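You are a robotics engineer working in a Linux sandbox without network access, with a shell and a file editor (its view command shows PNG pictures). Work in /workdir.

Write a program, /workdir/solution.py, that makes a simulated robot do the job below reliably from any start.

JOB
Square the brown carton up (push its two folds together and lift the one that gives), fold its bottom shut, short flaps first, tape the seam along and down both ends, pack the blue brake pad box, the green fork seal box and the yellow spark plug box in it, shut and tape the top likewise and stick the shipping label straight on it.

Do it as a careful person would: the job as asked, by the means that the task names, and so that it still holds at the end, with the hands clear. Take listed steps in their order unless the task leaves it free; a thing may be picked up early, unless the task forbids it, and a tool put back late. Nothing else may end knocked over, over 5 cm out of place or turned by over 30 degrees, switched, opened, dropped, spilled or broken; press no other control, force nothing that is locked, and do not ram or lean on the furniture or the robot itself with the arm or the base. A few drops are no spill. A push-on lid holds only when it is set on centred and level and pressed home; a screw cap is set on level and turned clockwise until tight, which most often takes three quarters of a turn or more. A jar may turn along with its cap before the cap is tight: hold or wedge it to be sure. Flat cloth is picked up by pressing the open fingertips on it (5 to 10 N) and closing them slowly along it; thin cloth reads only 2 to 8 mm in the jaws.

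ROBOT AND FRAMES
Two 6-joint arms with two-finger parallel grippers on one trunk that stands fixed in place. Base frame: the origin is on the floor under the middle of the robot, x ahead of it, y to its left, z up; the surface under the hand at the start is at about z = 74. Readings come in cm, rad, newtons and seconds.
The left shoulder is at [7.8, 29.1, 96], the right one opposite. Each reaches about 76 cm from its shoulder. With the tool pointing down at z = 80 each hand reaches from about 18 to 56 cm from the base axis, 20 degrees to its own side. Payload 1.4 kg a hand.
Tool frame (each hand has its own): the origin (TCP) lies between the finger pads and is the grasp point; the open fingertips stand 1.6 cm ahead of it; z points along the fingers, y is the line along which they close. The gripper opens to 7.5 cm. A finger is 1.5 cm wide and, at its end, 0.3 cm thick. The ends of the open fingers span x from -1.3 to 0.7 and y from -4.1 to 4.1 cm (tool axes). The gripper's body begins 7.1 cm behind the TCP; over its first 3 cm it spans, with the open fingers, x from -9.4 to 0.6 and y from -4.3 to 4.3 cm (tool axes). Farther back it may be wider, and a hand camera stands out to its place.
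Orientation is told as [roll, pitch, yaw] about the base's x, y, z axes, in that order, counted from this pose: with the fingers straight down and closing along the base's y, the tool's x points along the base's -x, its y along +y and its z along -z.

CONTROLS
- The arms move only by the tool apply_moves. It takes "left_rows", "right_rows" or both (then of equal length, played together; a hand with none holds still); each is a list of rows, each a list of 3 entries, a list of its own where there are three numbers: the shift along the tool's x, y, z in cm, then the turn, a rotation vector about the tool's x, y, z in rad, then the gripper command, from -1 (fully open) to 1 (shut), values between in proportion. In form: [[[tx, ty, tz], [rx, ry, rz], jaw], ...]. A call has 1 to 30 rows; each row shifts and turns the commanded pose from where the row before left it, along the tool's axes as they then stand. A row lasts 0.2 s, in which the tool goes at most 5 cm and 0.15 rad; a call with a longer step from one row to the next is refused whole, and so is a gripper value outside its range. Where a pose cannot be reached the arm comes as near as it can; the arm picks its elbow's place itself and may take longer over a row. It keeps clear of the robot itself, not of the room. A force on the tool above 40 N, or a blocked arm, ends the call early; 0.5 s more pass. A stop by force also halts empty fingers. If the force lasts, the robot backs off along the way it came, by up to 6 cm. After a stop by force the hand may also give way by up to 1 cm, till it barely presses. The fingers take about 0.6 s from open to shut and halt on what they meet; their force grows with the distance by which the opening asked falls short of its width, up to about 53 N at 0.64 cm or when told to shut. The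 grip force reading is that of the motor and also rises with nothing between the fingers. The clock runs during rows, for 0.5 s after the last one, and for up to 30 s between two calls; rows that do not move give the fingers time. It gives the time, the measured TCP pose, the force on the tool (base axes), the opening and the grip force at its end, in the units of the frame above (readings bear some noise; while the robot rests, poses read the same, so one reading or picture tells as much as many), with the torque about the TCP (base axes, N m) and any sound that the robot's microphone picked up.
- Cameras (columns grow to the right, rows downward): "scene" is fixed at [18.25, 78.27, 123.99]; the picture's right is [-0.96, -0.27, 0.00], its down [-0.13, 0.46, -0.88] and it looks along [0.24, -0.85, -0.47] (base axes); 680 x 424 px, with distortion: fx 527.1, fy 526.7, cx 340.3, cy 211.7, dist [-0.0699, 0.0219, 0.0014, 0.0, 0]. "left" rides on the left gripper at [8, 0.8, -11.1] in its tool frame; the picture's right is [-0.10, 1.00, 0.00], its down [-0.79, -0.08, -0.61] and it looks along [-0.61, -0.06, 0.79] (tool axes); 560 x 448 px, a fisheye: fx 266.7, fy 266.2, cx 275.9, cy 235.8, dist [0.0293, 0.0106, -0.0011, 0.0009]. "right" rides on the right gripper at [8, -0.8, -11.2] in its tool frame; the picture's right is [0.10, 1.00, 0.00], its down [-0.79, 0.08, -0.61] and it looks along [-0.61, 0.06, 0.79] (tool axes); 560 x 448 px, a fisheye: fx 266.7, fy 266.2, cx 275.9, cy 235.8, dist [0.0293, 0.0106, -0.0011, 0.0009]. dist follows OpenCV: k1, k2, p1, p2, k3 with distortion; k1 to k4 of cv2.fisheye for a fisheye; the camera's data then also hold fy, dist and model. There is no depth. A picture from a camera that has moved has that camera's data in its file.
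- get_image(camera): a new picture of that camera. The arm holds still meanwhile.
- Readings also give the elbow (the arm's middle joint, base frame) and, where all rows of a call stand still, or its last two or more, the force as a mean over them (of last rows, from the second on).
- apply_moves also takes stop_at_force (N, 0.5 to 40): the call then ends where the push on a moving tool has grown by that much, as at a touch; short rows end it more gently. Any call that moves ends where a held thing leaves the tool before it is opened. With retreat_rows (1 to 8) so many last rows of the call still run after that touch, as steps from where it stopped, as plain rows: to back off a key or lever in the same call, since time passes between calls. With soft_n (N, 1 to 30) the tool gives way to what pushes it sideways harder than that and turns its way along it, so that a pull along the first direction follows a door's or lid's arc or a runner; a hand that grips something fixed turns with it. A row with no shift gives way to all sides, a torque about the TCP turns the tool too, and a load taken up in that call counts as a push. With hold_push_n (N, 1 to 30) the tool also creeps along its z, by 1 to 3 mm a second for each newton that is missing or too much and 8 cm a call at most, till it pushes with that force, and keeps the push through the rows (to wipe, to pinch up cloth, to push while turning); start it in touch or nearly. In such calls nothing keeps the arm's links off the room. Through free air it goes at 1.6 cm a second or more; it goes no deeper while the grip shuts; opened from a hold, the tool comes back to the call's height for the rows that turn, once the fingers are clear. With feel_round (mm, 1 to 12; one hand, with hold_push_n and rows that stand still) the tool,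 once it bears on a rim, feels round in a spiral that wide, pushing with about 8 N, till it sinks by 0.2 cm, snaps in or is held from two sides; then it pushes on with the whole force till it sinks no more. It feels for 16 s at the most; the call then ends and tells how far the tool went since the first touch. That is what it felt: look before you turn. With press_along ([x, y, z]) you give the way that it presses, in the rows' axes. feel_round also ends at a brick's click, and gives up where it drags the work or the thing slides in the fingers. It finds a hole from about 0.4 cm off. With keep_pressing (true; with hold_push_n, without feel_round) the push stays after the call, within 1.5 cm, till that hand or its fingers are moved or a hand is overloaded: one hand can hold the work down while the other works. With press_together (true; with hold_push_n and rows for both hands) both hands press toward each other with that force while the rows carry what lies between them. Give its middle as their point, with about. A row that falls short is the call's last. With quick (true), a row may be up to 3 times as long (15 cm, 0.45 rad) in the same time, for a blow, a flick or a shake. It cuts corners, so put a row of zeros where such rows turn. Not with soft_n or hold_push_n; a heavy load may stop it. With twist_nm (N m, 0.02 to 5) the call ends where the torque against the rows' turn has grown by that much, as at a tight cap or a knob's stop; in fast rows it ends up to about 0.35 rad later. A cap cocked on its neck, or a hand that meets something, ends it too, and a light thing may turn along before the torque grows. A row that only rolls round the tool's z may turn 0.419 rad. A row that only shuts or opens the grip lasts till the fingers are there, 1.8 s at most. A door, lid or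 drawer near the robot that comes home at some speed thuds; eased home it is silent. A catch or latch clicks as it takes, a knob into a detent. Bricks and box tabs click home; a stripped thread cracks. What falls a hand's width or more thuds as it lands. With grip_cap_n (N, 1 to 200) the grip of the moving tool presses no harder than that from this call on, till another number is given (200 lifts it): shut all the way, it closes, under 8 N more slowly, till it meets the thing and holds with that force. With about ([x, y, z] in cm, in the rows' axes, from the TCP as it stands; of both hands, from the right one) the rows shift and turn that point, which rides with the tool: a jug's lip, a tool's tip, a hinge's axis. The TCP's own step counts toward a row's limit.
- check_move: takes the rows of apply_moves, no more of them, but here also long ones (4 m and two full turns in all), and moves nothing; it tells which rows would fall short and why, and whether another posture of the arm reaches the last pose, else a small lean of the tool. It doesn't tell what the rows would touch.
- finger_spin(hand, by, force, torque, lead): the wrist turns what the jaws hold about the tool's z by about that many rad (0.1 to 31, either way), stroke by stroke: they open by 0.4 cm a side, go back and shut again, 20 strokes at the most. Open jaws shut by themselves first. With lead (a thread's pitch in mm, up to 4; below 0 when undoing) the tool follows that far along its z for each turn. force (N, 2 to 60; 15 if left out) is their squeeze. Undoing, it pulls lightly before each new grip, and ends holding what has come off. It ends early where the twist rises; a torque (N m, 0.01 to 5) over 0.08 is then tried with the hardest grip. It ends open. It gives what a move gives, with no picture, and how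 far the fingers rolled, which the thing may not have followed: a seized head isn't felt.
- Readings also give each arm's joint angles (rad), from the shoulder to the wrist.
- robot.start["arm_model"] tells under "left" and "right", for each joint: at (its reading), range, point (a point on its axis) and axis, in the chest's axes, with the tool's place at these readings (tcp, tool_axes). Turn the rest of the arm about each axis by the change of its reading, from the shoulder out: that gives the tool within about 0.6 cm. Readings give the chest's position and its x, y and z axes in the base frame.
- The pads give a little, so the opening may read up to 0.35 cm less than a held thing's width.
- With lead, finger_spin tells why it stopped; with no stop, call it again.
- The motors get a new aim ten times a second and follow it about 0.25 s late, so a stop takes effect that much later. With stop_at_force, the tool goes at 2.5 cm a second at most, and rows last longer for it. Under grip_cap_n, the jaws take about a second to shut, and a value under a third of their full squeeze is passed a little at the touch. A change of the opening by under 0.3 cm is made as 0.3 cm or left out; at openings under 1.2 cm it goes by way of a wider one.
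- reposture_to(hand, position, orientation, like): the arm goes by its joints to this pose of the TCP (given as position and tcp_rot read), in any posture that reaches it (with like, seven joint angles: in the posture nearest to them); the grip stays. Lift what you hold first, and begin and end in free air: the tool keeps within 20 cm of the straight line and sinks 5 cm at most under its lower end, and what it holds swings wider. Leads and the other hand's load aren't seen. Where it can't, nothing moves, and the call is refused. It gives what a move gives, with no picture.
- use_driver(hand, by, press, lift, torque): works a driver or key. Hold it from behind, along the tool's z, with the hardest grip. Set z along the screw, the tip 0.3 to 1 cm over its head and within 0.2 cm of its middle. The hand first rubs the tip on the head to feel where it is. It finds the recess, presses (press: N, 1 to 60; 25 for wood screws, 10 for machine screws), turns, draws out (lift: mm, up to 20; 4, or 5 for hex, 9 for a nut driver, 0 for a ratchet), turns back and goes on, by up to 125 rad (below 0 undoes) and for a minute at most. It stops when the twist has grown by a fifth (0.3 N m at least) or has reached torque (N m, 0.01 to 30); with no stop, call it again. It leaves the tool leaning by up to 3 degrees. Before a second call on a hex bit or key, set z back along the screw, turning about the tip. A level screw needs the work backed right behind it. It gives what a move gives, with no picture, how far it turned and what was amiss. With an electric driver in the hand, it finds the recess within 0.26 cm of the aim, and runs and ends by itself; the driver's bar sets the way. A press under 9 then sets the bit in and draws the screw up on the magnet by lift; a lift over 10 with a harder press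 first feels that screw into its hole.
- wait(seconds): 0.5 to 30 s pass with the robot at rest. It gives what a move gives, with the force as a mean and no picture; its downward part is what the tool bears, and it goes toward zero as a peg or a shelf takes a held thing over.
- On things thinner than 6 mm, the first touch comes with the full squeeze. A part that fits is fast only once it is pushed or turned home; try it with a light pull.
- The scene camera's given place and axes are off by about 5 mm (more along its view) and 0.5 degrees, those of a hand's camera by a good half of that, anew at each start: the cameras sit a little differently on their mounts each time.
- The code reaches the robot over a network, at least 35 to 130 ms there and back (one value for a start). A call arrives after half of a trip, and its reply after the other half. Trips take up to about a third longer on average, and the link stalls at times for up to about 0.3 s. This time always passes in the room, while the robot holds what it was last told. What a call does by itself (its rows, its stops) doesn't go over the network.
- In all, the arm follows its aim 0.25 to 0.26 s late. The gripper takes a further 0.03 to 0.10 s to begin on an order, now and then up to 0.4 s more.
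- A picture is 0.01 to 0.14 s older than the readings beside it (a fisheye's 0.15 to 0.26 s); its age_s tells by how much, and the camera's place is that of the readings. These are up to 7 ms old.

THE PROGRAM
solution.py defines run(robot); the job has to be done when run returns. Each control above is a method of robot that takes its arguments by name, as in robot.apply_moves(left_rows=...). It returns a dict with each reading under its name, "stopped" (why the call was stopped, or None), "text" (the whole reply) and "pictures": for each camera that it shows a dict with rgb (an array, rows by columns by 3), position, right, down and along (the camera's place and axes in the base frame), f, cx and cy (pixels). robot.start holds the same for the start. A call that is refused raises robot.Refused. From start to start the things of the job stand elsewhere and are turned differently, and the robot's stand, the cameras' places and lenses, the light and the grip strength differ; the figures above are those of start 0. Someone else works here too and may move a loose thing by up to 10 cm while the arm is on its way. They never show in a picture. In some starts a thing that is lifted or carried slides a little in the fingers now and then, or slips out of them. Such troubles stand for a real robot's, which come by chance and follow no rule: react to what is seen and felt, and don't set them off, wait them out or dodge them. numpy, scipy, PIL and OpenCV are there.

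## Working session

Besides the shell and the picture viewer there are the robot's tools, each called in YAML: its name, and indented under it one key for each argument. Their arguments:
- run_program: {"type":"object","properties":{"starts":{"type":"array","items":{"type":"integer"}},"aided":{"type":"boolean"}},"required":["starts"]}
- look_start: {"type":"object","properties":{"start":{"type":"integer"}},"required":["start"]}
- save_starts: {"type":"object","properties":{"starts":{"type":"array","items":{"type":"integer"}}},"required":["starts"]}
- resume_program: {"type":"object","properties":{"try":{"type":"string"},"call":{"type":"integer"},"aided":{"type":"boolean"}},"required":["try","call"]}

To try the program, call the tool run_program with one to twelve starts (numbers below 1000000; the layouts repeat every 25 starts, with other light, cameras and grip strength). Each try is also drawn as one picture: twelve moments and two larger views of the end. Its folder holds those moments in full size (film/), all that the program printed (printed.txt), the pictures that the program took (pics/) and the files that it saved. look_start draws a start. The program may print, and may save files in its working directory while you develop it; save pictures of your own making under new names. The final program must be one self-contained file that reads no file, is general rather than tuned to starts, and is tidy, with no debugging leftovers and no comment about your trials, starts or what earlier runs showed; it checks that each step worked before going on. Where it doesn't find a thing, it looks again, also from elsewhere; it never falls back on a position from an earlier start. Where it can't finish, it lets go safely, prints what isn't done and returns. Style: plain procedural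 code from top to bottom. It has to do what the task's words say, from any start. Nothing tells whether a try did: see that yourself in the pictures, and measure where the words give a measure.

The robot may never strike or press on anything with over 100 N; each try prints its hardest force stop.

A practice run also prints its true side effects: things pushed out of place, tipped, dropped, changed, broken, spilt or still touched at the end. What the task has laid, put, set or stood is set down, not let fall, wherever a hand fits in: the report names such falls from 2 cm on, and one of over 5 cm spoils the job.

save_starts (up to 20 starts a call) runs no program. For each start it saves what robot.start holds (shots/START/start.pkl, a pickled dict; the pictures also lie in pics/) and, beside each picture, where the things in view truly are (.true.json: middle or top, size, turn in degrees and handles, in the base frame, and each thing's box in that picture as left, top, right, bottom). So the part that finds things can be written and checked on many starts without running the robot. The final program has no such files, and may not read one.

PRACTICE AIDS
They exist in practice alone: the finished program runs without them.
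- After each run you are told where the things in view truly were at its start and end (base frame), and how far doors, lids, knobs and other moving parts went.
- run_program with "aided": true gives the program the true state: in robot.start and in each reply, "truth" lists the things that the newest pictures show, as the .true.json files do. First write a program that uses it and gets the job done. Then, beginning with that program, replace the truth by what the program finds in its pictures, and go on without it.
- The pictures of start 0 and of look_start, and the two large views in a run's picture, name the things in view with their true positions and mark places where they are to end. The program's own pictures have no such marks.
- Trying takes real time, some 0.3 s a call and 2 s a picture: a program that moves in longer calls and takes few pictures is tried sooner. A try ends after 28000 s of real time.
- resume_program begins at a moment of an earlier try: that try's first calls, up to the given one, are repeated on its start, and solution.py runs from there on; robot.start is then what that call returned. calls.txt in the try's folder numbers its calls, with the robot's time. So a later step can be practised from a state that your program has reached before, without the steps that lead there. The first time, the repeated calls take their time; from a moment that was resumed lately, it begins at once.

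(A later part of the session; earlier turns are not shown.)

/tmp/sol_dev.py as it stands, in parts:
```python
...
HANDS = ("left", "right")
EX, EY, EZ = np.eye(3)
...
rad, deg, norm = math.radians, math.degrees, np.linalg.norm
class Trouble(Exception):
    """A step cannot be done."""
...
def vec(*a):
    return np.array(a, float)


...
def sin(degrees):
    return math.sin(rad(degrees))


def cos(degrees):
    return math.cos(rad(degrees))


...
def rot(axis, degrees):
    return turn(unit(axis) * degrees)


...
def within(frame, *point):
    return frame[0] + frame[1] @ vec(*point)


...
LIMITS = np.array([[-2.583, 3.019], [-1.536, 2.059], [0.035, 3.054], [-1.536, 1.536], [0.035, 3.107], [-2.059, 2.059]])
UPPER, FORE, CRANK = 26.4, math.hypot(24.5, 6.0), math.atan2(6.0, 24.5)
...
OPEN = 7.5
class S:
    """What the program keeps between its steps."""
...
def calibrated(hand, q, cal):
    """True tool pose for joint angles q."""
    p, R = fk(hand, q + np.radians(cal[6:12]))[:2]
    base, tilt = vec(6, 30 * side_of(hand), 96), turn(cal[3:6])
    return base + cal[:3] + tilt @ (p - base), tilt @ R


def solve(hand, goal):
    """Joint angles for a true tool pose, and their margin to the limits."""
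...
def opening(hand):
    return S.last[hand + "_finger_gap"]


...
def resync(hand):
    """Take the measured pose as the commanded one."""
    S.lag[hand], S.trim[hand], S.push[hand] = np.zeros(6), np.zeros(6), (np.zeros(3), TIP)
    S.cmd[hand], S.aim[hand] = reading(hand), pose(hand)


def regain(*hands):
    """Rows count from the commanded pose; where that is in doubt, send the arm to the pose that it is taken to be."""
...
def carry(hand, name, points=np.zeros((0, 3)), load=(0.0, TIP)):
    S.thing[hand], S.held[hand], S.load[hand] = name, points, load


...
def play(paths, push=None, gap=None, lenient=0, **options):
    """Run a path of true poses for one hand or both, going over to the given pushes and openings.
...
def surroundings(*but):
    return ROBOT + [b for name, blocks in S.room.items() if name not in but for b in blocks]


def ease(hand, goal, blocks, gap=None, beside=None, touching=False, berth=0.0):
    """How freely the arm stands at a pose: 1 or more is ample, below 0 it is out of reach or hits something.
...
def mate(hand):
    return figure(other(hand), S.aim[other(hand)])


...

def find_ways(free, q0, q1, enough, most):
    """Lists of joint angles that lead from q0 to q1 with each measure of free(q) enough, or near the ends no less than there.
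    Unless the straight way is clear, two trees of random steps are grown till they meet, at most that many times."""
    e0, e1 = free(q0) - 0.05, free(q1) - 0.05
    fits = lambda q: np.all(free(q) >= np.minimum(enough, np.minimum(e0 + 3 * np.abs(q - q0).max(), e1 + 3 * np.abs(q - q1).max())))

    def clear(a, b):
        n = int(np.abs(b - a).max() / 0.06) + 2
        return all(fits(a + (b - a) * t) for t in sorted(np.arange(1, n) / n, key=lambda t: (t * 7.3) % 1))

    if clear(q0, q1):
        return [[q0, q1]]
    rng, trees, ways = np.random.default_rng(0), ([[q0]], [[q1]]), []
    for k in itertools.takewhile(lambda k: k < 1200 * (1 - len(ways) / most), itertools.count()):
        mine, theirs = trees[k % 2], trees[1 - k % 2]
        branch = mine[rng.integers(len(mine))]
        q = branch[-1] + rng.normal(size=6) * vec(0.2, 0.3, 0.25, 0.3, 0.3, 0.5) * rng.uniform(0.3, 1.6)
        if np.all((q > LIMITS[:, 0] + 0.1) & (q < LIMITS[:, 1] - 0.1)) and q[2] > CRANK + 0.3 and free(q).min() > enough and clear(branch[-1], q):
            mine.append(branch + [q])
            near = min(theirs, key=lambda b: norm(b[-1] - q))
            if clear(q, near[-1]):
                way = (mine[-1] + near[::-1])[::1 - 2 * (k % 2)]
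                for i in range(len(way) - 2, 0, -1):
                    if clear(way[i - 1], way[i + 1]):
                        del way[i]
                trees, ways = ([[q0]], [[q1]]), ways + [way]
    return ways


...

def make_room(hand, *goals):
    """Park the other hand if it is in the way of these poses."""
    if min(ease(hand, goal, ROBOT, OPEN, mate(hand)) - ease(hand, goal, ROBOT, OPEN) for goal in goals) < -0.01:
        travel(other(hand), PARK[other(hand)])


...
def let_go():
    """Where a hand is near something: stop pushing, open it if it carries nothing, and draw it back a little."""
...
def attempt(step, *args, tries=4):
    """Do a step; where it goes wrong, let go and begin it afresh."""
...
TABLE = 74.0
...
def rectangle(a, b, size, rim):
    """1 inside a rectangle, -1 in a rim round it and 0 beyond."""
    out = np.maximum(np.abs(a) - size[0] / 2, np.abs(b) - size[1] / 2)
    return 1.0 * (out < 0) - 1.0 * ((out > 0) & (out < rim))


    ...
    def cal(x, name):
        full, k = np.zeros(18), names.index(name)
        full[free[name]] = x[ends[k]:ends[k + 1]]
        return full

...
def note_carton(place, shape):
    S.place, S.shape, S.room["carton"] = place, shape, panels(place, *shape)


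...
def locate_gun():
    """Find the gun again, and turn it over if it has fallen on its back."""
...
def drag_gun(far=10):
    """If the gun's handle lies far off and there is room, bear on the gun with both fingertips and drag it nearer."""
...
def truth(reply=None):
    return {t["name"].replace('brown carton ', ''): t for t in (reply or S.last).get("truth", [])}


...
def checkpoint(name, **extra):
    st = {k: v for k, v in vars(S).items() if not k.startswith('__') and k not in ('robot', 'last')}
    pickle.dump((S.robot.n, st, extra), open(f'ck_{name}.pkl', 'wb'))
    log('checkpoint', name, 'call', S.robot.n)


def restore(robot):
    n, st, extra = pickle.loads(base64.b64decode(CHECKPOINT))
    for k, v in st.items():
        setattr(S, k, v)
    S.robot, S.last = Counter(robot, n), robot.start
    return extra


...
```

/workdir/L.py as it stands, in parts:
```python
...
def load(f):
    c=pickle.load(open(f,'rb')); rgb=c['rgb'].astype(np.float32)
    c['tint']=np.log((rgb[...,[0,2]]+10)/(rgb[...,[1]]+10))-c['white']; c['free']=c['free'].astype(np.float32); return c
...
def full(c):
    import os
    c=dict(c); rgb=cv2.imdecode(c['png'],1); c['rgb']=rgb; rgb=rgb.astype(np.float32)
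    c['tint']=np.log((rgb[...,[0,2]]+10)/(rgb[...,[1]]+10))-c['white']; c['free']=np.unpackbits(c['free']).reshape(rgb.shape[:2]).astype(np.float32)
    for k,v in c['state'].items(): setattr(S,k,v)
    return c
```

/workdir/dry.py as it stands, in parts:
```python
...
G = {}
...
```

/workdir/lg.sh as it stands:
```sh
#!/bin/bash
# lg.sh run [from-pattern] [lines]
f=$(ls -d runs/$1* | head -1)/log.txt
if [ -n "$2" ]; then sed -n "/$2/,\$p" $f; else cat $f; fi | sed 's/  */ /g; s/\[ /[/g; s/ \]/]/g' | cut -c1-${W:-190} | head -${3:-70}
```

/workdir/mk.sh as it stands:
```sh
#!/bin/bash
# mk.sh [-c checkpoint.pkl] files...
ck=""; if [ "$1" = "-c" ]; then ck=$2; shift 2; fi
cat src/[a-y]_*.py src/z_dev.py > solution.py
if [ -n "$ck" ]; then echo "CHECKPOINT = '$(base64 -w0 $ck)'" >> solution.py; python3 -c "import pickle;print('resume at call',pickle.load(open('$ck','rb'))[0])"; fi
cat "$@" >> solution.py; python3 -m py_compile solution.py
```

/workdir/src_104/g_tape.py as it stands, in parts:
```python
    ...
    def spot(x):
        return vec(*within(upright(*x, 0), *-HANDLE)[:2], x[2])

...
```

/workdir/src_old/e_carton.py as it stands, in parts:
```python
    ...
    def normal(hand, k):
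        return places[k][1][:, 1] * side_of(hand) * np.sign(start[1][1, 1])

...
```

run_program:
  starts: [714]
  aided: true

```text
start 714: the program ran to its end; ended at 176 s after 96 calls; force stops 0; side effects: none; picture: runs/146_start714/film.png
truly, at the start (base frame, cm): brown carton middle [52.3, -20.9, 74.2], turned -93.0 degrees; blue brake pad box middle [51.0, 21.0, 75.8], turned -7.0 degrees; brown carton inside top [47.9, -20.7, 81.8], turned -93.0 degrees; green fork seal box middle [48.8, 6.3, 75.7], turned -8.0 degrees; yellow spark plug box middle [50.4, 13.5, 75.7], turned -6.0 degrees; shipping label middle [65.0, 8.0, 81.5], turned -86.0 degrees; brown carton left bottom flap middle [44.0, -16.9, 74.8], turned to 0.0 degrees (shut 90.0, open 0.0); brown carton front bottom flap middle [43.4, -20.4, 74.2], turned to 0.0 degrees (shut 90.0, open 0.0); brown carton left wall middle [52.5, -17.4, 74.8], turned to 2.0 degrees (shut 90.0, open 0.0); brown carton back bottom flap middle [42.6, -35.4, 75.1], turned to 0.0 degrees (shut 90.0, open 0.0); brown carton back wall middle [51.5, -35.9, 75.1], turned to 178.0 degrees (shut 90.0, open 0.0); brown carton left top flap middle [61.0, -17.8, 74.8], turned to 0.0 degrees (shut 90.0, open 0.0); brown carton front top flap middle [61.2, -21.4, 74.2], turned to 0.0 degrees (shut 90.0, open 0.0); brown carton back top flap middle [60.4, -36.3, 75.1], turned to 0.0 degrees (shut 90.0, open 0.0); orange spares tray middle [50.0, 13.6, 74.7], turned -97.0 degrees
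truly, at the end (base frame, cm): brown carton middle [52.3, -20.9, 74.2], turned -93.0 degrees; blue brake pad box middle [51.0, 21.0, 75.8], turned -7.0 degrees; brown carton inside top [47.9, -20.7, 81.8], turned -93.0 degrees; green fork seal box middle [48.8, 6.3, 75.7], turned -8.0 degrees; yellow spark plug box middle [50.4, 13.5, 75.7], turned -6.0 degrees; shipping label middle [65.0, 8.0, 81.5], turned -86.0 degrees; red tape gun middle [43.1, -67.2, 76.9], turned 20.0 degrees; orange spares tray middle [50.0, 13.6, 74.7], turned -97.0 degrees; label feeder middle [67.6, 8.2, 77.7], turned -86.0 degrees; brown carton right bottom flap middle [42.8, -38.9, 74.4], turned to -0.0 degrees (shut 90.0, open 0.0); brown carton right wall middle [51.3, -39.4, 74.4], turned to 2.0 degrees (shut 90.0, open 0.0); brown carton left wall middle [52.5, -17.4, 74.8], turned to 2.0 degrees (shut 90.0, open 0.0); brown carton back bottom flap middle [42.6, -35.4, 75.1], turned to 0.0 degrees (shut 90.0, open 0.0); brown carton left bottom flap middle [44.0, -16.9, 74.8], turned to 0.0 degrees (shut 90.0, open 0.0); brown carton left top flap middle [61.0, -17.8, 74.8], turned to 0.0 degrees (shut 90.0, open 0.0); brown carton back wall middle [51.5, -35.9, 75.1], turned to 178.0 degrees (shut 90.0, open 0.0)
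truly, parts that move: brown carton left bottom flap turns from 90 (shut) to 0 (open) degrees: 0 at the start, 0 to 0 on the way, 0 at the end; brown carton front bottom flap turns from 90 (shut) to 0 (open) degrees: 0 at the start, 0 to 0 on the way, 0 at the end; brown carton left wall turns from 90 (shut) to 0 (open) degrees: 2 at the start, 2 to 2 on the way, 2 at the end; brown carton back bottom flap turns from 90 (shut) to 0 (open) degrees: 0 at the start, 0 to 0 on the way, 0 at the end; brown carton back wall turns from 90 (shut) to 0 (open) degrees: 178 at the start, 178 to 178 on the way, 178 at the end; brown carton left top flap turns from 90 (shut) to 0 (open) degrees: 0 at the start, 0 to 0 on the way, 0 at the end; brown carton front top flap turns from 90 (shut) to 0 (open) degrees: 0 at the start, 0 to 0 on the way, 0 at the end; brown carton back top flap turns from 90 (shut) to 0 (open) degrees: 0 at the start, 0 to 0 on the way, 0 at the end
```

```bash
cd /workdir; W=170 ./lg.sh 146 "spots" 14; cat > off.py <<'EOF'
"""off.py CKRUN PICRUN n... : find the gun in a clean run's pictures with a dev run's calibration."""
import sys, pickle
exec(open('L.py').read())
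ck = pickle.load(open(glob.glob(f'runs/{sys.argv[1]}*/ck_ready.pkl')[0], 'rb'))[1]
for k, v in ck.items(): setattr(S, k, v)
def log(*a): pass
import inspect; print(inspect.getsource(develop) if 0 else '', S.spot)
EOF
grep -n -A22 "^def develop" src/c_see.py; grep -n -A10 "^def look" src/c_see.py; cat runs/145_start714/pics/1101_right.json | head -c 600
```

```text
spots work [47. -23. 125.] turning [45. -18. 92.] gun [66. -66. -15.] rest [58. -67. 19.]
== move_gun
gun 1 [65.67 -66.08 -15.1] 0.72 0.73 0.95
take 0 [29.97 0.02 0.12] 1.0
gun again [0.42 0.1 0.7] 0.7419354838709677
gun #88 [52.3, -20.9, 74.2] -93.0 0 lw=2 R[49.2 -58.5 78.6] e[0.3 -0.2 -0.] F[1 1 -5] g2.2 d5.1/7
put #91 [52.3, -20.9, 74.2] -93.0 0 lw=2 R[39.7 -70.1 75.7] e[0.1 0.1 0.1] F[0 -1 4] g2.2 d1.9/2
gun 1 [57.81 -66.75 19.99] 0.82 0.88 0.96
checkpoint ready call 96
65:def develop(name, picture):
66-    """A picture with its camera's true place, its colours beside the bench's, and where the robot does not hide the room."""
67-    axes = Rotation.from_matrix(np.column_stack([picture[k] for k in ("right", "down", "along")])).as_matrix()
68-    p, R = reading(name) if name in HANDS else (np.zeros(3), np.eye(3))
69-    cam = dict(picture, name=name, fisheye=picture.get("model") == "fisheye", mount=(R.T @ (picture["position"] - p), R.T @ axes),
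70-               joints=joints(name) if name in HANDS else None)
71-    cam = placed(cam, S.cal[name])
72-    rgb = picture["rgb"].astype(np.float32)
73-    free = np.ones(rgb.shape[:2], np.uint8)
74-    for hand in HANDS:
75-        own = hand == name
76-        parts = hand_parts(pose(hand), opening(hand))
77-        load = [pose(hand)[0] + S.held[hand][::len(S.held[hand]) // 60 + 1] @ pose(hand)[1].T] if S.thing[hand] and not own else []
78-        for part in parts[:4] if own else parts + arm_parts(hand) + load:
79-            dense = (part[:, None] + (part[None] - part[:, None]) * np.linspace(0, 0.5, 4)[:, None, None, None]).reshape(-1, 3)
80-            dense = dense[unit(dense - cam["position"]) @ cam["axes"][:, 2] > 0.1]
81-            if len(dense):
82-                cv2.fillConvexPoly(free, cv2.convexHull(project(cam, dense).clip(-3000, 3000).astype(np.int32)), 0)
83-    if cam["fisheye"]:
84-        v, u = np.indices(free.shape)
85-        free[np.hypot(u - cam["cx"], v - cam["cy"]) > 1.13 * cam["f"]] = 0
86-    cam["free"] = cv2.erode(free, np.ones((5, 5), np.uint8), borderValue=0).astype(np.float32)
87-    tint = np.log((rgb[..., [0, 2]] + 10) / (rgb[..., [1]] + 10))
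104:def look(name):
105-    return develop(name, S.robot.get_image(camera=name)["pictures"][name])
106-
107-
108-def vantage(hand, points, back, high, turned=0.0):
109-    """A free pose from which the hand's camera sees the points: about this far back from them toward the shoulder,
110-    or turned from that way, and this high over them."""
111-    eye, middle = S.eye[hand], np.mean(points, axis=0)
112-    blocks, beside = surroundings(), mate(hand)
113-    yaw = heading(middle - (6, 30 * side_of(hand), 0)) + turned
114-    pose_at = lambda x: at(middle + rot(EZ, yaw) @ x[3:], tool(*x[:3]), eye["mount"][0])
{"position": [32.35, -57.77, 103.58], "right": [0.4309, 0.8898, -0.1505], "down": [0.5294, -0.1142, 0.8406], "along": [0.7308, -0.4419, -0.5203], "f": 266.7, "cx": 275.9, "cy": 235.8, "fy": 266.2, "dist": [0.0293, 0.0106, -0.0011, 0.0009], "model": "fisheye", "age_s": 0.209}
```

```bash
cd /workdir; python3 - <<'EOF'
import json, numpy as np, cv2
for n in (1101,1106,1119,1121,1135,1138,1159,1197,1236):
    c=json.load(open(f'runs/145_start714/pics/{n}_right.json')); im=cv2.imread(f'runs/145_start714/pics/{n}_right.png')
    h=cv2.cvtColor(im,cv2.COLOR_BGR2HSV); m=(((h[...,0]<5)|(h[...,0]>174))&(h[...,1]>130)&(h[...,2]>120)).astype(np.uint8); m[300:]=0
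    k,l,st,ce=cv2.connectedComponentsWithStats(m); out=[]
    for i in np.argsort(-st[1:,4])[:2]+1:
        u,v=(ce[i]-(c['cx'],c['cy']))/c['f']; th=np.hypot(u,v); d=np.array([c['right'],c['down'],c['along']]).T@np.array([np.sin(th)*u/th,np.sin(th)*v/th,np.cos(th)])
        p=np.array(c['position']); out.append(((p+d*(79-p[2])/d[2])[:2].round().tolist(), int(st[i,4])))
    print(n,out)
EOF
cat > dev/r714.py <<'EOF'

def run(robot):
    print(robot.start['text'][:600])
    restore(robot)
    for h in HANDS:
        S.gap[h] = min(OPEN, opening(h)); carry(h, None); resync(h); S.lost.add(h)
    regain(*HANDS)
    note_carton((vec(46.8, -22.2, TABLE + 5.2), rot(EZ, 122)), (88, (90,) * 4, (90,) * 4))
    for k in ('tray', 'boxes', 'label'): S.room.pop(k, None)
    checkpoint('far')
    log(truth().get('red tape gun'))
    locate_gun()
    log(S.spot['gun'])
EOF
grep -n -A12 "^def note_carton" src/*.py | cut -d- -f3- | head -30; grep -n -A6 "^def standing\|^def lying\|^def upright" src/*.py | cut -c1-170; ./mk.sh -c runs/146_start714/ck_ready.pkl dev/r714.py; cat /tmp/p1.txt
```

```text
1101 [([46.0, -65.0], 2979), ([34.0, -72.0], 820)]
1106 [([34.0, -73.0], 6631), ([46.0, -65.0], 2135)]
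1119 [([48.0, -66.0], 1057), ([39.0, -73.0], 617)]
1121 [([37.0, -77.0], 5970), ([49.0, -69.0], 1716)]
1135 [([51.0, -83.0], 317), ([62.0, -70.0], 154)]
1138 [([52.0, -83.0], 562), ([62.0, -74.0], 431)]
1159 [([64.0, -75.0], 1164), ([54.0, -85.0], 910)]
1197 [([53.0, -85.0], 696), ([63.0, -75.0], 587)]
1236 [([64.0, -77.0], 1065), ([54.0, -86.0], 758)]
src/d_find.py:121:def note_carton(place, shape):
    S.place, S.shape, S.room["carton"] = place, shape, panels(place, *shape)


def with_flaps(shape, angles):
    return shape[0], shape[1], tuple(angles.get(k, a) for k, a in enumerate(shape[2]))


def floppy(shape):
    """Is there no folded flap yet to keep the carton square?"""
    return max(*shape[1], *shape[2]) < 45


src/a_geom.py:107:def upright(x, y, yaw, z):
src/a_geom.py-108-    return vec(x, y, z), rot(EZ, yaw)
src/a_geom.py-109-
src/a_geom.py-110-
src/a_geom.py-111-def carried(frame, blocks):
src/a_geom.py-112-    return [(within(frame, *c), frame[1] @ A, s) for c, A, s in blocks]
src/a_geom.py-113-
--
src/c_see.py:279:def lying(x, y, yaw, square):
src/c_see.py-280-    """The carton's pose when it lies on its front wall, whose middle is at x, y."""
src/c_see.py-281-    R = rot(EZ, yaw)
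src/c_see.py-282-    return vec(x, y, TABLE + BOARD) + R @ vec(0, -cos(square), sin(square)) * WIDE / 2, R
resume at call 96
22 ok 573 cpu 132 []
14 ok 570 cpu 135 []
```

resume_program:
  try: "145_start714"
  call: 1083
  aided: true

```text
start 714: the program ran to its end; ended at 2081 s after 5 calls; force stops 0; side effects: none; picture: runs/147_start714/film.png
truly, at the start (base frame, cm): brown carton middle [52.3, -20.9, 74.2], turned -93.0 degrees; blue brake pad box middle [51.0, 21.0, 75.8], turned -7.0 degrees; brown carton inside top [47.9, -20.7, 81.8], turned -93.0 degrees; green fork seal box middle [48.8, 6.3, 75.7], turned -8.0 degrees; yellow spark plug box middle [50.4, 13.5, 75.7], turned -6.0 degrees; shipping label middle [65.0, 8.0, 81.5], turned -86.0 degrees; brown carton left bottom flap middle [44.0, -16.9, 74.8], turned to 0.0 degrees (shut 90.0, open 0.0); brown carton front bottom flap middle [43.4, -20.4, 74.2], turned to 0.0 degrees (shut 90.0, open 0.0); brown carton left wall middle [52.5, -17.4, 74.8], turned to 2.0 degrees (shut 90.0, open 0.0); brown carton back bottom flap middle [42.6, -35.4, 75.1], turned to 0.0 degrees (shut 90.0, open 0.0); brown carton back wall middle [51.5, -35.9, 75.1], turned to 178.0 degrees (shut 90.0, open 0.0); brown carton left top flap middle [61.0, -17.8, 74.8], turned to 0.0 degrees (shut 90.0, open 0.0); brown carton front top flap middle [61.2, -21.4, 74.2], turned to 0.0 degrees (shut 90.0, open 0.0); brown carton back top flap middle [60.4, -36.3, 75.1], turned to 0.0 degrees (shut 90.0, open 0.0); orange spares tray middle [50.0, 13.6, 74.7], turned -97.0 degrees
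truly, at the end (base frame, cm): brown carton middle [53.0, -17.6, 79.2], turned -58.0 degrees; blue brake pad box middle [51.9, -24.1, 76.1], turned -56.0 degrees; brown carton inside top [46.5, -21.7, 74.8], turned -58.0 degrees; green fork seal box middle [46.4, -16.1, 76.0], turned -57.0 degrees; yellow spark plug box middle [45.4, -24.2, 75.9], turned -57.0 degrees; shipping label middle [44.4, -23.1, 84.5], turned -147.0 degrees; red tape gun middle [60.0, -77.5, 76.9], turned 35.0 degrees; brown carton right wall middle [52.6, -31.5, 79.2], turned to 87.4 degrees (shut 90.0, open 0.0); brown carton right top flap middle [50.5, -28.3, 83.9], turned to 90.0 degrees (shut 90.0, open 0.0); orange spares tray middle [50.0, 13.6, 74.7], turned -97.0 degrees; brown carton back wall middle [40.4, -26.3, 79.2], turned to 92.6 degrees (shut 90.0, open 0.0); brown carton back top flap middle [43.6, -24.3, 84.3], turned to 90.3 degrees (shut 90.0, open 0.0)
truly, parts that move: brown carton left bottom flap turns from 90 (shut) to 0 (open) degrees: 0 at the start, 0 to 156 on the way, 89.7 at the end; brown carton front bottom flap turns from 90 (shut) to 0 (open) degrees: 0 at the start, -1.5 to 90.4 on the way, 90 at the end; brown carton left wall turns from 90 (shut) to 0 (open) degrees: 2 at the start, 2 to 131.8 on the way, 87.4 at the end; brown carton back bottom flap turns from 90 (shut) to 0 (open) degrees: 0 at the start, -1.5 to 90.4 on the way, 90 at the end; brown carton back wall turns from 90 (shut) to 0 (open) degrees: 178 at the start, 48.2 to 178 on the way, 92.6 at the end; brown carton left top flap turns from 90 (shut) to 0 (open) degrees: 0 at the start, 0 to 148.4 on the way, 90 at the end; brown carton front top flap turns from 90 (shut) to 0 (open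) degrees: 0 at the start, 0 to 90.3 on the way, 90.2 at the end; brown carton back top flap turns from 90 (shut) to 0 (open) degrees: 0 at the start, -0.9 to 90.3 on the way, 90.3 at the end
time: 2074.2
left_position: [27.48, 36.23, 100.78]
left_tcp_rot: [-0.009, -0.269, 0.29]
left_contact_force: [0.3, -0.8, 0.6]
left_wrist_torque: [0.0, -0.04, 0.03]
left_finger_gap: 1.21
left_grip_force: 0.0
left_joint angles: [-0.288, -0.258, 0.0, 1.925, 1.206, 1.564, 0.002]
left_elbow: [1.51, 28.7, 121.5]
right_position: [53.14, -72.45, 87.19]
right_tcp_rot: [-0.475, -0.758, 0.531]
right_contact_force: [-0.2, -0.6, -0.5]
right_wrist_torque: [0.03, 0.01, 0.0]
right_finger_gap: 0.0
right_grip_force: 42.9
right_joint angles: [-0.813, 1.007, 0.0, 0.948, 0.452, 1.056, -0.949]
right_elbow: [22.7, -4
```

```bash
cd /workdir; cat /tmp/p1.txt; cat > pp.py <<'EOF'
"""pp.py k... : plot the recorded carrying paths of dry runs."""
import sys, pickle, numpy as np, cv2
T = []
for k in sys.argv[1:]:
    recs = []
    with open(f'/tmp/dry{k}/paths.pkl', 'rb') as f:
        while True:
            try: recs.append(pickle.load(f))
            except EOFError: break
    im = np.full((400, 520, 3), 255, np.uint8); px = lambda p: (int(260 - (p[1] + 28) * 4), int(400 - (p[0] - 5) * 4.0))
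    c = recs[-1][4]['corner']; cv2.rectangle(im, px(c), px((120, 80)), (0, 0, 0), 1); cv2.circle(im, px((6, -30)), 8, (0, 0, 0), -1); out = []
    cv2.circle(im, px(recs[-1][5][0]), 45, (150, 190, 220), 1)
    cols = [(255, 0, 0), (0, 160, 0), (0, 0, 255), (0, 170, 220), (200, 0, 200), (130, 130, 0), (0, 0, 0)]; i = 0
    for name, h, P, low, spot, place, who in recs:
        if who != 'travel': continue
        P = np.array(P); col = cols[i % 7] if name == 'gun' else (170, 170, 170); i += name == 'gun'
        cv2.polylines(im, [np.array([px(p) for p in P])], False, col, 1, cv2.LINE_AA); cv2.circle(im, px(P[0]), 3, col, -1)
        L = np.linalg.norm(np.diff(P, axis=0), axis=1).sum()
        out.append(f'{name[:3]} {L:.0f}/{np.linalg.norm(P[0] - P[-1]):.0f} in{(P[:, :2] - c[:2]).min():.0f} h{max(low) - 74:.0f}')
    cv2.putText(im, k, (5, 20), 0, 0.7, (0, 0, 0), 2); T.append(im); print(k, '|'.join(out))
while len(T) % 3: T.append(np.zeros_like(T[0]))
cv2.imwrite('/tmp/pp.png', np.vstack([np.hstack(T[i:i + 3]) for i in range(0, len(T), 3)]))
EOF
python3 pp.py 22 14 0 17 6 12
```

```text
22 ok 573 cpu 132 []
14 ok 570 cpu 135 []
0 ok 573 cpu 123 []
17 ok 568 cpu 125 []
12 ok 574 cpu 118 []
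6 ok 569 cpu 139 ['decide lift the right fold [34.91 -6.5 ] 0.29', 'plan fold a short flap 0.19 -15:[18, 12] 40:[17, 2] 65:[17, 2] 90:[14, 3] 123:[11, 5] 152:[12, 5]']
22 gun 19/13 in9 h8|gun 65/34 in7 h20|gun 117/69 in-1 h24|blu 13/13 in7 h5|blu 50/29 in7 h23|gre 29/26 in7 h9|gre 42/21 in6 h26|yel 96/63 in11 h30|yel 46/29 in12 h28|gun 48/29 in10 h17|gun 113/67 in-1 h34|lab 32/31 in8 h15|gun 21/13 in11 h4
14 gun 20/13 in8 h9|gun 42/35 in9 h11|gun 110/72 in-5 h25|blu 26/23 in9 h10|blu 66/29 in5 h36|gre 92/56 in6 h23|gre 64/34 in8 h28|yel 16/16 in7 h5|yel 45/26 in5 h23|gun 44/31 in9 h9|gun 118/70 in-5 h30|lab 34/31 in5 h18|gun 21/13 in10 h4
0 gun 20/14 in9 h7|gun 76/31 in4 h33|gun 100/58 in3 h40|blu 34/24 in7 h14|blu 44/33 in12 h24|gre 12/12 in6 h5|gre 55/28 in3 h25|yel 22/17 in10 h11|yel 41/31 in11 h23|gun 69/26 in10 h29|gun 123/58 in3 h28|lab 44/41 in13 h18|gun 18/14 in10 h8
17 gun 21/15 in6 h9|gun 48/40 in7 h14|gun 134/76 in-8 h34|blu 30/15 in8 h14|blu 52/30 in8 h21|gre 22/16 in3 h10|gre 41/21 in7 h26|yel 13/12 in8 h6|yel 54/28 in2 h27|gun 52/38 in7 h13|gun 124/74 in-2 h30|lab 20/18 in8 h16|gun 22/15 in8 h4
6 gun 22/15 in5 h9|gun 44/35 in6 h11|gun 112/70 in-15 h25|blu 105/63 in8 h32|blu 47/27 in9 h28|gre 90/50 in6 h24|gre 56/35 in7 h24|yel 7/7 in8 h5|yel 49/27 in10 h28|gun 45/31 in6 h9|gun 120/69 in-6 h31|lab 27/25 in5 h17|gun 21/15 in7 h5
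12 gun 20/14 in11 h7|gun 61/28 in-2 h11|gun 146/62 in-6 h33|blu 39/24 in3 h18|blu 51/34 in9 h26|gre 10/10 in6 h5|gre 55/26 in0 h30|yel 26/18 in6 h6|yel 42/32 in7 h24|gun 90/22 in-2 h17|gun 110/61 in-3 h23|lab 40/39 in8 h15|gun 19/14 in11 h8
```

View /tmp/pp.png

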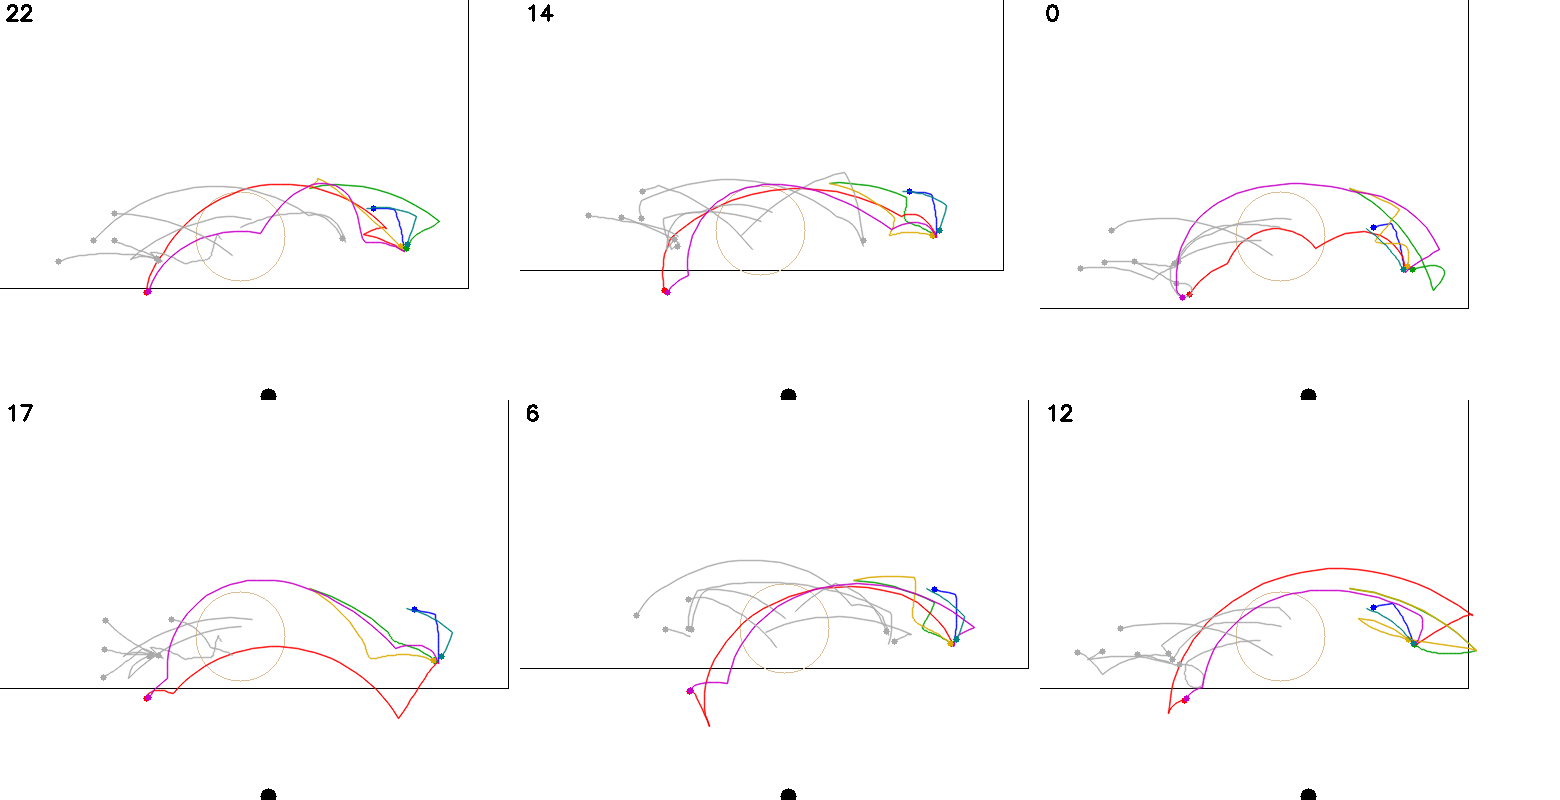

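```bash
cd /workdir; cat sub.py; PYTHONPATH=. python3 - <<'EOF'
from sub import sub
s = open('src/c_plan.py').read()
a, b = s.index('def find_ways'), s.index('def make_room')
new = '''def passable(free, q0, q1, enough):
    """A test of whether the arm gets from one set of joint angles to another with each measure of free(q) enough,
    or, near q0 and q1, no less than there."""
    e0, e1 = free(q0) - 0.05, free(q1) - 0.05
    fits = lambda q: np.all(free(q) >= np.minimum(enough, np.minimum(e0 + 3 * np.abs(q - q0).max(), e1 + 3 * np.abs(q - q1).max())))

    def clear(a, b):
        n = int(np.abs(b - a).max() / 0.06) + 2
        return all(fits(b + (a - b) * t) for t in sorted(np.arange(n - 0.5) / n, key=lambda t: (t * 7.3) % 1))

    return clear


def stray(q, rng, far):
    """Joint angles near q, within their limits."""
    q = np.clip(q + far * rng.normal(size=6) * vec(0.2, 0.3, 0.25, 0.3, 0.3, 0.5), LIMITS[:, 0] + 0.1, LIMITS[:, 1] - 0.1)
    return np.maximum(q, (-9, -9, CRANK + 0.3, -9, -9, -9))


def find_ways(clear, q0, q1, most):
    """Lists of joint angles that lead from q0 to q1.
    Unless the straight way is clear, two trees of random steps are grown till they meet, at most that many times."""
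    if clear(q0, q1):
        return [[q0, q1]]
    rng, trees, ways = np.random.default_rng(0), ([[q0]], [[q1]]), []
    for k in itertools.takewhile(lambda k: k < 1200 * (1 - len(ways) / most), itertools.count()):
        mine, theirs = trees[k % 2], trees[1 - k % 2]
        branch = mine[rng.integers(len(mine))]
        q = stray(branch[-1], rng, rng.uniform(0.3, 1.6))
        if clear(branch[-1], q):
            mine.append(branch + [q])
            near = min(theirs, key=lambda b: norm(b[-1] - q))
            if clear(q, near[-1]):
                way = (mine[-1] + near[::-1])[::1 - 2 * (k % 2)]
                for i in range(len(way) - 2, 0, -1):
                    if clear(way[i - 1], way[i + 1]):
                        del way[i]
                trees, ways = ([[q0]], [[q1]]), ways + [way]
    return ways


def along_way(way, step):
    return [way[0]] + [q for a, b in itertools.pairwise(way) for q in np.linspace(a, b, int(np.abs(b - a).max() / step) + 3)[1:]]


def hazard(hand, way):
    """The length of a way, counted the more the higher the load is and the nearer to the bench's edges."""
    qs = np.array(along_way(way, 0.3))
    loads = np.array([within(calibrated(hand, q, S.cal[hand]), *S.load[hand][1]) for q in qs])
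    high, inside = loads[:, 2] - TABLE, (loads - S.spot["corner"])[:, :2].min(1)
    risk = 1 + high / 8 + np.maximum(0, 10 + 0.3 * high - inside) / 2
    return (risk[1:] + risk[:-1]) @ (norm(np.diff(loads, axis=0), axis=1) + 12 * np.abs(np.diff(qs, axis=0)).max(1))


def safest(hand, ways, clear):
    """Take the way that is least hazardous for the hand's load, and improve it point by point."""
    way, rng = along_way(min(ways, key=lambda way: hazard(hand, way)), 1.2), np.random.default_rng(0)
    for far in np.geomspace(0.5, 0.08, 24):
        for i in range(1, len(way) - 1):
            a, q, b = way[i - 1:i + 2]
            others = [stray(q + ((a + b) / 2 - q) * rng.uniform(0, 1.5 * far), rng, far * rng.random()) for _ in range(5)]
            better = itertools.takewhile(lambda c: c is not q, sorted([q] + others, key=lambda c: hazard(hand, (a, c, b))))
            way[i] = next((c for c in better if clear(a, c) and clear(c, b)), q)
    return way


def travel(hand, goal, gap=None):
    """Go through free air to a pose, round whatever stands between: by a wide berth if there is room for one."""
    blocks, beside = surroundings(), mate(hand)
    q0, (q1, margin) = solve(hand, S.aim[hand])[0], solve(hand, goal)
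    if margin < 0.01:
        log("REACH", hand, q1, goal[0])
        raise Trouble(f"a place is out of the {hand} hand's reach")
    for berths, enough in (((0.25, 2.5), 1.15), ((0.25, 1.2), 1.15), ((0.25,), 0.5)):
        free = lambda q: vec(*(min(ease(hand, calibrated(hand, q, S.cal[hand]), blocks, g, beside, berth=b) for g in {None, gap}) for b in berths))
        clear = passable(free, q0, q1, enough)
        ways = find_ways(clear, q0, q1, 4 if S.thing[hand] else 1)
        if ways:
            break
        log('   no way', hand, berths, free(q0), free(q1))
    else:
        raise Trouble(f"the {hand} hand finds no free way")
    way = safest(hand, ways, clear) if S.thing[hand] else ways[0]
    play({hand: [calibrated(hand, q, S.cal[hand]) for q in along_way(way, 0.075)[1:]] + [goal]}, gap=None if gap is None else {hand: gap})
    regain(hand)


'''
open('src/c_plan.py', 'w').write(s[:a] + new + s[b:])
EOF
cat >> dry_more.py <<'EOF'
    _travel = G['travel']
    def rec_travel(hand, goal, gap=None):
        if S.thing[hand]:
            with open('travels.pkl', 'ab') as f: pickle.dump(({k: v for k, v in vars(S).items() if not k.startswith('__') and k not in ('robot', 'eye')}, hand, goal, gap), f)
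        t0 = time.process_time(); _travel(hand, goal, gap)
        if S.thing[hand]: G['log']('travel cpu', S.thing[hand], round(time.process_time() - t0, 1))
    G['travel'] = rec_travel
EOF
./go.sh - home; cp solution.py /tmp/sol_dev.py; rm -f /tmp/dry*/paths.pkl /tmp/dry*/travels.pkl; (PATHS=1 SOL=/tmp/sol_dev.py ./drysome.sh 22 14 0 17 6 12 > /tmp/p1.txt 2>&1 &)
cat >> dev/r714.py <<'EOF'
    try:
        attempt(move_gun, S.spot["home"], tries=2)
    except Trouble as t:
        log('FAILED', t)
EOF
sed -i "s/    print(robot.start\['text'\]\[:600\])//" dev/r714.py; ./mk.sh -c runs/146_start714/ck_ready.pkl dev/r714.py
```

```text
def sub(p,*pairs):
    s=open(p).read()
    for a,b in pairs:
        assert a in s,(p,a); s=s.replace(a,b)
    open(p,'w').write(s)
resume at call 96
```

resume_program:
  try: "145_start714"
  call: 1083
  aided: true

```text
start 714: the program ran to its end; ended at 2109 s after 24 calls; force stops 0; side effects: none; picture: runs/148_start714/film.png
truly, at the start (base frame, cm): brown carton middle [52.3, -20.9, 74.2], turned -93.0 degrees; blue brake pad box middle [51.0, 21.0, 75.8], turned -7.0 degrees; brown carton inside top [47.9, -20.7, 81.8], turned -93.0 degrees; green fork seal box middle [48.8, 6.3, 75.7], turned -8.0 degrees; yellow spark plug box middle [50.4, 13.5, 75.7], turned -6.0 degrees; shipping label middle [65.0, 8.0, 81.5], turned -86.0 degrees; brown carton left bottom flap middle [44.0, -16.9, 74.8], turned to 0.0 degrees (shut 90.0, open 0.0); brown carton front bottom flap middle [43.4, -20.4, 74.2], turned to 0.0 degrees (shut 90.0, open 0.0); brown carton left wall middle [52.5, -17.4, 74.8], turned to 2.0 degrees (shut 90.0, open 0.0); brown carton back bottom flap middle [42.6, -35.4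, 75.1], turned to 0.0 degrees (shut 90.0, open 0.0); brown carton back wall middle [51.5, -35.9, 75.1], turned to 178.0 degrees (shut 90.0, open 0.0); brown carton left top flap middle [61.0, -17.8, 74.8], turned to 0.0 degrees (shut 90.0, open 0.0); brown carton front top flap middle [61.2, -21.4, 74.2], turned to 0.0 degrees (shut 90.0, open 0.0); brown carton back top flap middle [60.4, -36.3, 75.1], turned to 0.0 degrees (shut 90.0, open 0.0); orange spares tray middle [50.0, 13.6, 74.7], turned -97.0 degrees
truly, at the end (base frame, cm): brown carton middle [53.0, -17.6, 79.2], turned -58.0 degrees; shipping label middle [44.4, -23.1, 84.5], turned -147.0 degrees; red tape gun middle [53.7, -57.8, 76.9], turned -14.0 degrees; brown carton right wall middle [52.6, -31.5, 79.2], turned to 87.4 degrees (shut 90.0, open 0.0); brown carton right top flap middle [50.5, -28.3, 83.9], turned to 90.0 degrees (shut 90.0, open 0.0); brown carton back top flap middle [43.6, -24.3, 84.3], turned to 90.3 degrees (shut 90.0, open 0.0); brown carton back wall middle [40.4, -26.3, 79.2], turned to 92.6 degrees (shut 90.0, open 0.0); brown carton right bottom flap middle [50.5, -28.3, 74.5], turned to 89.7 degrees (shut 90.0, open 0.0); brown carton front top flap middle [49.8, -19.7, 84.3], turned to 90.2 degrees (shut 90.0, open 0.0); orange spares tray middle [50.0, 13.6, 74.7], turned -97.0 degrees; brown carton left top flap middle [42.9, -15.7, 83.9], turned to 90.0 degrees (shut 90.0, open 0.0); brown carton front bottom flap middle [49.8, -19.7, 74.2], turned to 90.0 degrees (shut 90.0, open 0.0)
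truly, parts that move: brown carton left bottom flap turns from 90 (shut) to 0 (open) degrees: 0 at the start, 0 to 0 on the way, 0 at the end; brown carton front bottom flap turns from 90 (shut) to 0 (open) degrees: 0 at the start, 0 to 90 on the way, 90 at the end; brown carton left wall turns from 90 (shut) to 0 (open) degrees: 2 at the start, 2 to 2 on the way, 2 at the end; brown carton back bottom flap turns from 90 (shut) to 0 (open) degrees: 0 at the start, 0 to 90 on the way, 90 at the end; brown carton back wall turns from 90 (shut) to 0 (open) degrees: 178 at the start, 92.6 to 178 on the way, 92.6 at the end; brown carton left top flap turns from 90 (shut) to 0 (open) degrees: 0 at the start, 0 to 90 on the way, 90 at the end; brown carton front top flap turns from 90 (shut) to 0 (open) degrees: 0 at the start, 0 to 90.2 on the way, 90.2 at the end; brown carton back top flap turns from 90 (shut) to 0 (open) degrees: 0 at the start, 0 to 90.3 on the way, 90.3 at the end
```

```bash
cd /workdir; W=200 ./lg.sh 148 "checkpoint" 30; python3 - <<'EOF'
s=open('dev/r714.py').read()
s=s[:s.index('    try:')]+'''    try:
        log(drag_gun())
    except Trouble as t:
        log('FAILED', t); let_go()
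    locate_gun()
'''
open('dev/r714b.py','w').write(s)
EOF
./mk.sh -c runs/146_start714/ck_ready.pkl dev/r714b.py
```

```text
checkpoint far call 98
{'name': 'red tape gun', 'centre': [52.5, -57.8, 78.8], 'size': [30.7, 12.5, 5.8], 'yaw': -20.0, 'tilt': 10, 'foot_top_z': [74.0, 83.6], 'handles': [[43.2, -56.2, 79.6]]}
gun 1 [62.88 -67.38 -20.46] 0.63 0.77 0.96
[62.88 -67.38 -20.46]
== move_gun
gun 1 [62.79 -67.55 -20.81] 0.62 0.76 0.96
take 0 [20. 0. 0.] 1.0
gun again [0.07 0.08 0.13] 0.7419354838709677
gun #112 [53.0, -17.6, 79.2] -58.0 90 bb=90 fb=90 rb=90 bt=90 ft=90 lt=90 rt=90 rw=87 R[46.5 -58. 78.3] e[0.1 -0.1 -0.2] F[0 0 -5] g2.2 d4.7/7
put #115 [53.0, -17.6, 79.2] -58.0 90 bb=90 fb=90 rb=90 bt=90 ft=90 lt=90 rt=90 rw=87 R[48.7 -58.2 75.5] e[0. -0. 0.] F[0 -3 5] g2.2 d2.0/2
gun 1 [65.98 -65.86 -14.21] 0.66 0.72 0.96
resume at call 96
```

resume_program:
  try: "145_start714"
  call: 1083
  aided: true

```text
start 714: the program ran to its end; ended at 2102 s after 16 calls; force stops 0; side effects: none; picture: runs/149_start714/film.png
truly, at the start (base frame, cm): brown carton middle [52.3, -20.9, 74.2], turned -93.0 degrees; blue brake pad box middle [51.0, 21.0, 75.8], turned -7.0 degrees; brown carton inside top [47.9, -20.7, 81.8], turned -93.0 degrees; green fork seal box middle [48.8, 6.3, 75.7], turned -8.0 degrees; yellow spark plug box middle [50.4, 13.5, 75.7], turned -6.0 degrees; shipping label middle [65.0, 8.0, 81.5], turned -86.0 degrees; brown carton left bottom flap middle [44.0, -16.9, 74.8], turned to 0.0 degrees (shut 90.0, open 0.0); brown carton front bottom flap middle [43.4, -20.4, 74.2], turned to 0.0 degrees (shut 90.0, open 0.0); brown carton left wall middle [52.5, -17.4, 74.8], turned to 2.0 degrees (shut 90.0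, open 0.0); brown carton back bottom flap middle [42.6, -35.4, 75.1], turned to 0.0 degrees (shut 90.0, open 0.0); brown carton back wall middle [51.5, -35.9, 75.1], turned to 178.0 degrees (shut 90.0, open 0.0); brown carton left top flap middle [61.0, -17.8, 74.8], turned to 0.0 degrees (shut 90.0, open 0.0); brown carton front top flap middle [61.2, -21.4, 74.2], turned to 0.0 degrees (shut 90.0, open 0.0); brown carton back top flap middle [60.4, -36.3, 75.1], turned to 0.0 degrees (shut 90.0, open 0.0); orange spares tray middle [50.0, 13.6, 74.7], turned -97.0 degrees
truly, at the end (base frame, cm): brown carton middle [53.0, -17.6, 79.2], turned -58.0 degrees; shipping label middle [44.4, -23.1, 84.5], turned -147.0 degrees; red tape gun middle [46.3, -54.4, 76.9], turned -23.0 degrees; brown carton right top flap middle [50.5, -28.3, 83.9], turned to 90.0 degrees (shut 90.0, open 0.0); brown carton back top flap middle [43.6, -24.3, 84.3], turned to 90.3 degrees (shut 90.0, open 0.0); brown carton back wall middle [40.4, -26.3, 79.2], turned to 92.6 degrees (shut 90.0, open 0.0); brown carton right wall middle [52.6, -31.5, 79.2], turned to 87.4 degrees (shut 90.0, open 0.0); brown carton front top flap middle [49.8, -19.7, 84.3], turned to 90.2 degrees (shut 90.0, open 0.0); brown carton left top flap middle [42.9, -15.7, 83.9], turned to 90.0 degrees (shut 90.0, open 0.0); brown carton front bottom flap middle [49.8, -19.7, 74.2], turned to 90.0 degrees (shut 90.0, open 0.0); brown carton left wall middle [40.8, -12.5, 79.2], turned to 87.4 degrees (shut 90.0, open 0.0); orange spares tray middle [50.0, 13.6, 74.7], turned -97.0 degrees
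truly, parts that move: brown carton left bottom flap turns from 90 (shut) to 0 (open) degrees: 0 at the start, 0 to 0 on the way, 0 at the end; brown carton front bottom flap turns from 90 (shut) to 0 (open) degrees: 0 at the start, 0 to 90 on the way, 90 at the end; brown carton left wall turns from 90 (shut) to 0 (open) degrees: 2 at the start, 2 to 87.4 on the way, 87.4 at the end; brown carton back bottom flap turns from 90 (shut) to 0 (open) degrees: 0 at the start, 0 to 90 on the way, 90 at the end; brown carton back wall turns from 90 (shut) to 0 (open) degrees: 178 at the start, 92.6 to 178 on the way, 92.6 at the end; brown carton left top flap turns from 90 (shut) to 0 (open) degrees: 0 at the start, 0 to 90 on the way, 90 at the end; brown carton front top flap turns from 90 (shut) to 0 (open) degrees: 0 at the start, 0 to 90.2 on the way, 90.2 at the end; brown carton back top flap turns from 90 (shut) to 0 (open) degrees: 0 at the start, 0 to 90.3 on the way, 90.3 at the end
```

```bash
cd /workdir; W=260 ./lg.sh 149 "checkpoint" 30; cat /tmp/p1.txt
```

```text
checkpoint far call 98
{'name': 'red tape gun', 'centre': [52.6, -57.8, 78.8], 'size': [30.7, 12.5, 5.8], 'yaw': -20.0, 'tilt': 10, 'foot_top_z': [74.1, 83.6], 'handles': [[43.2, -56.2, 79.6]]}
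gun 1 [62.6 -68.21 -22.56] 0.65 0.76 0.96
[62.6 -68.21 -22.56]
drag [-38.31 29.44 141.75] 1.0
pressed#106 [53.0, -17.6, 79.2] -58.0 90 fb=90 bt=90 ft=90 lt=90 rt=90 rw=87 R[53.8 -59.7 79.8] e[-1.5 0.8 -0.1] F[-3 2 20] g2.0 d8.7/11
dragged#107 [53.0, -17.6, 79.2] -58.0 90 fb=90 bt=90 ft=90 lt=90 rt=90 lw=87 R[48. -55. 79.7] e[0.6 -0.7 -0.2] F[4 -2 8] g2.0 d6.6/12
True
gun 1 [57.39 -64.21 -22.77] 0.83 0.83 0.95
22 ok 591 cpu 128 []
14 ok 591 cpu 129 []
```

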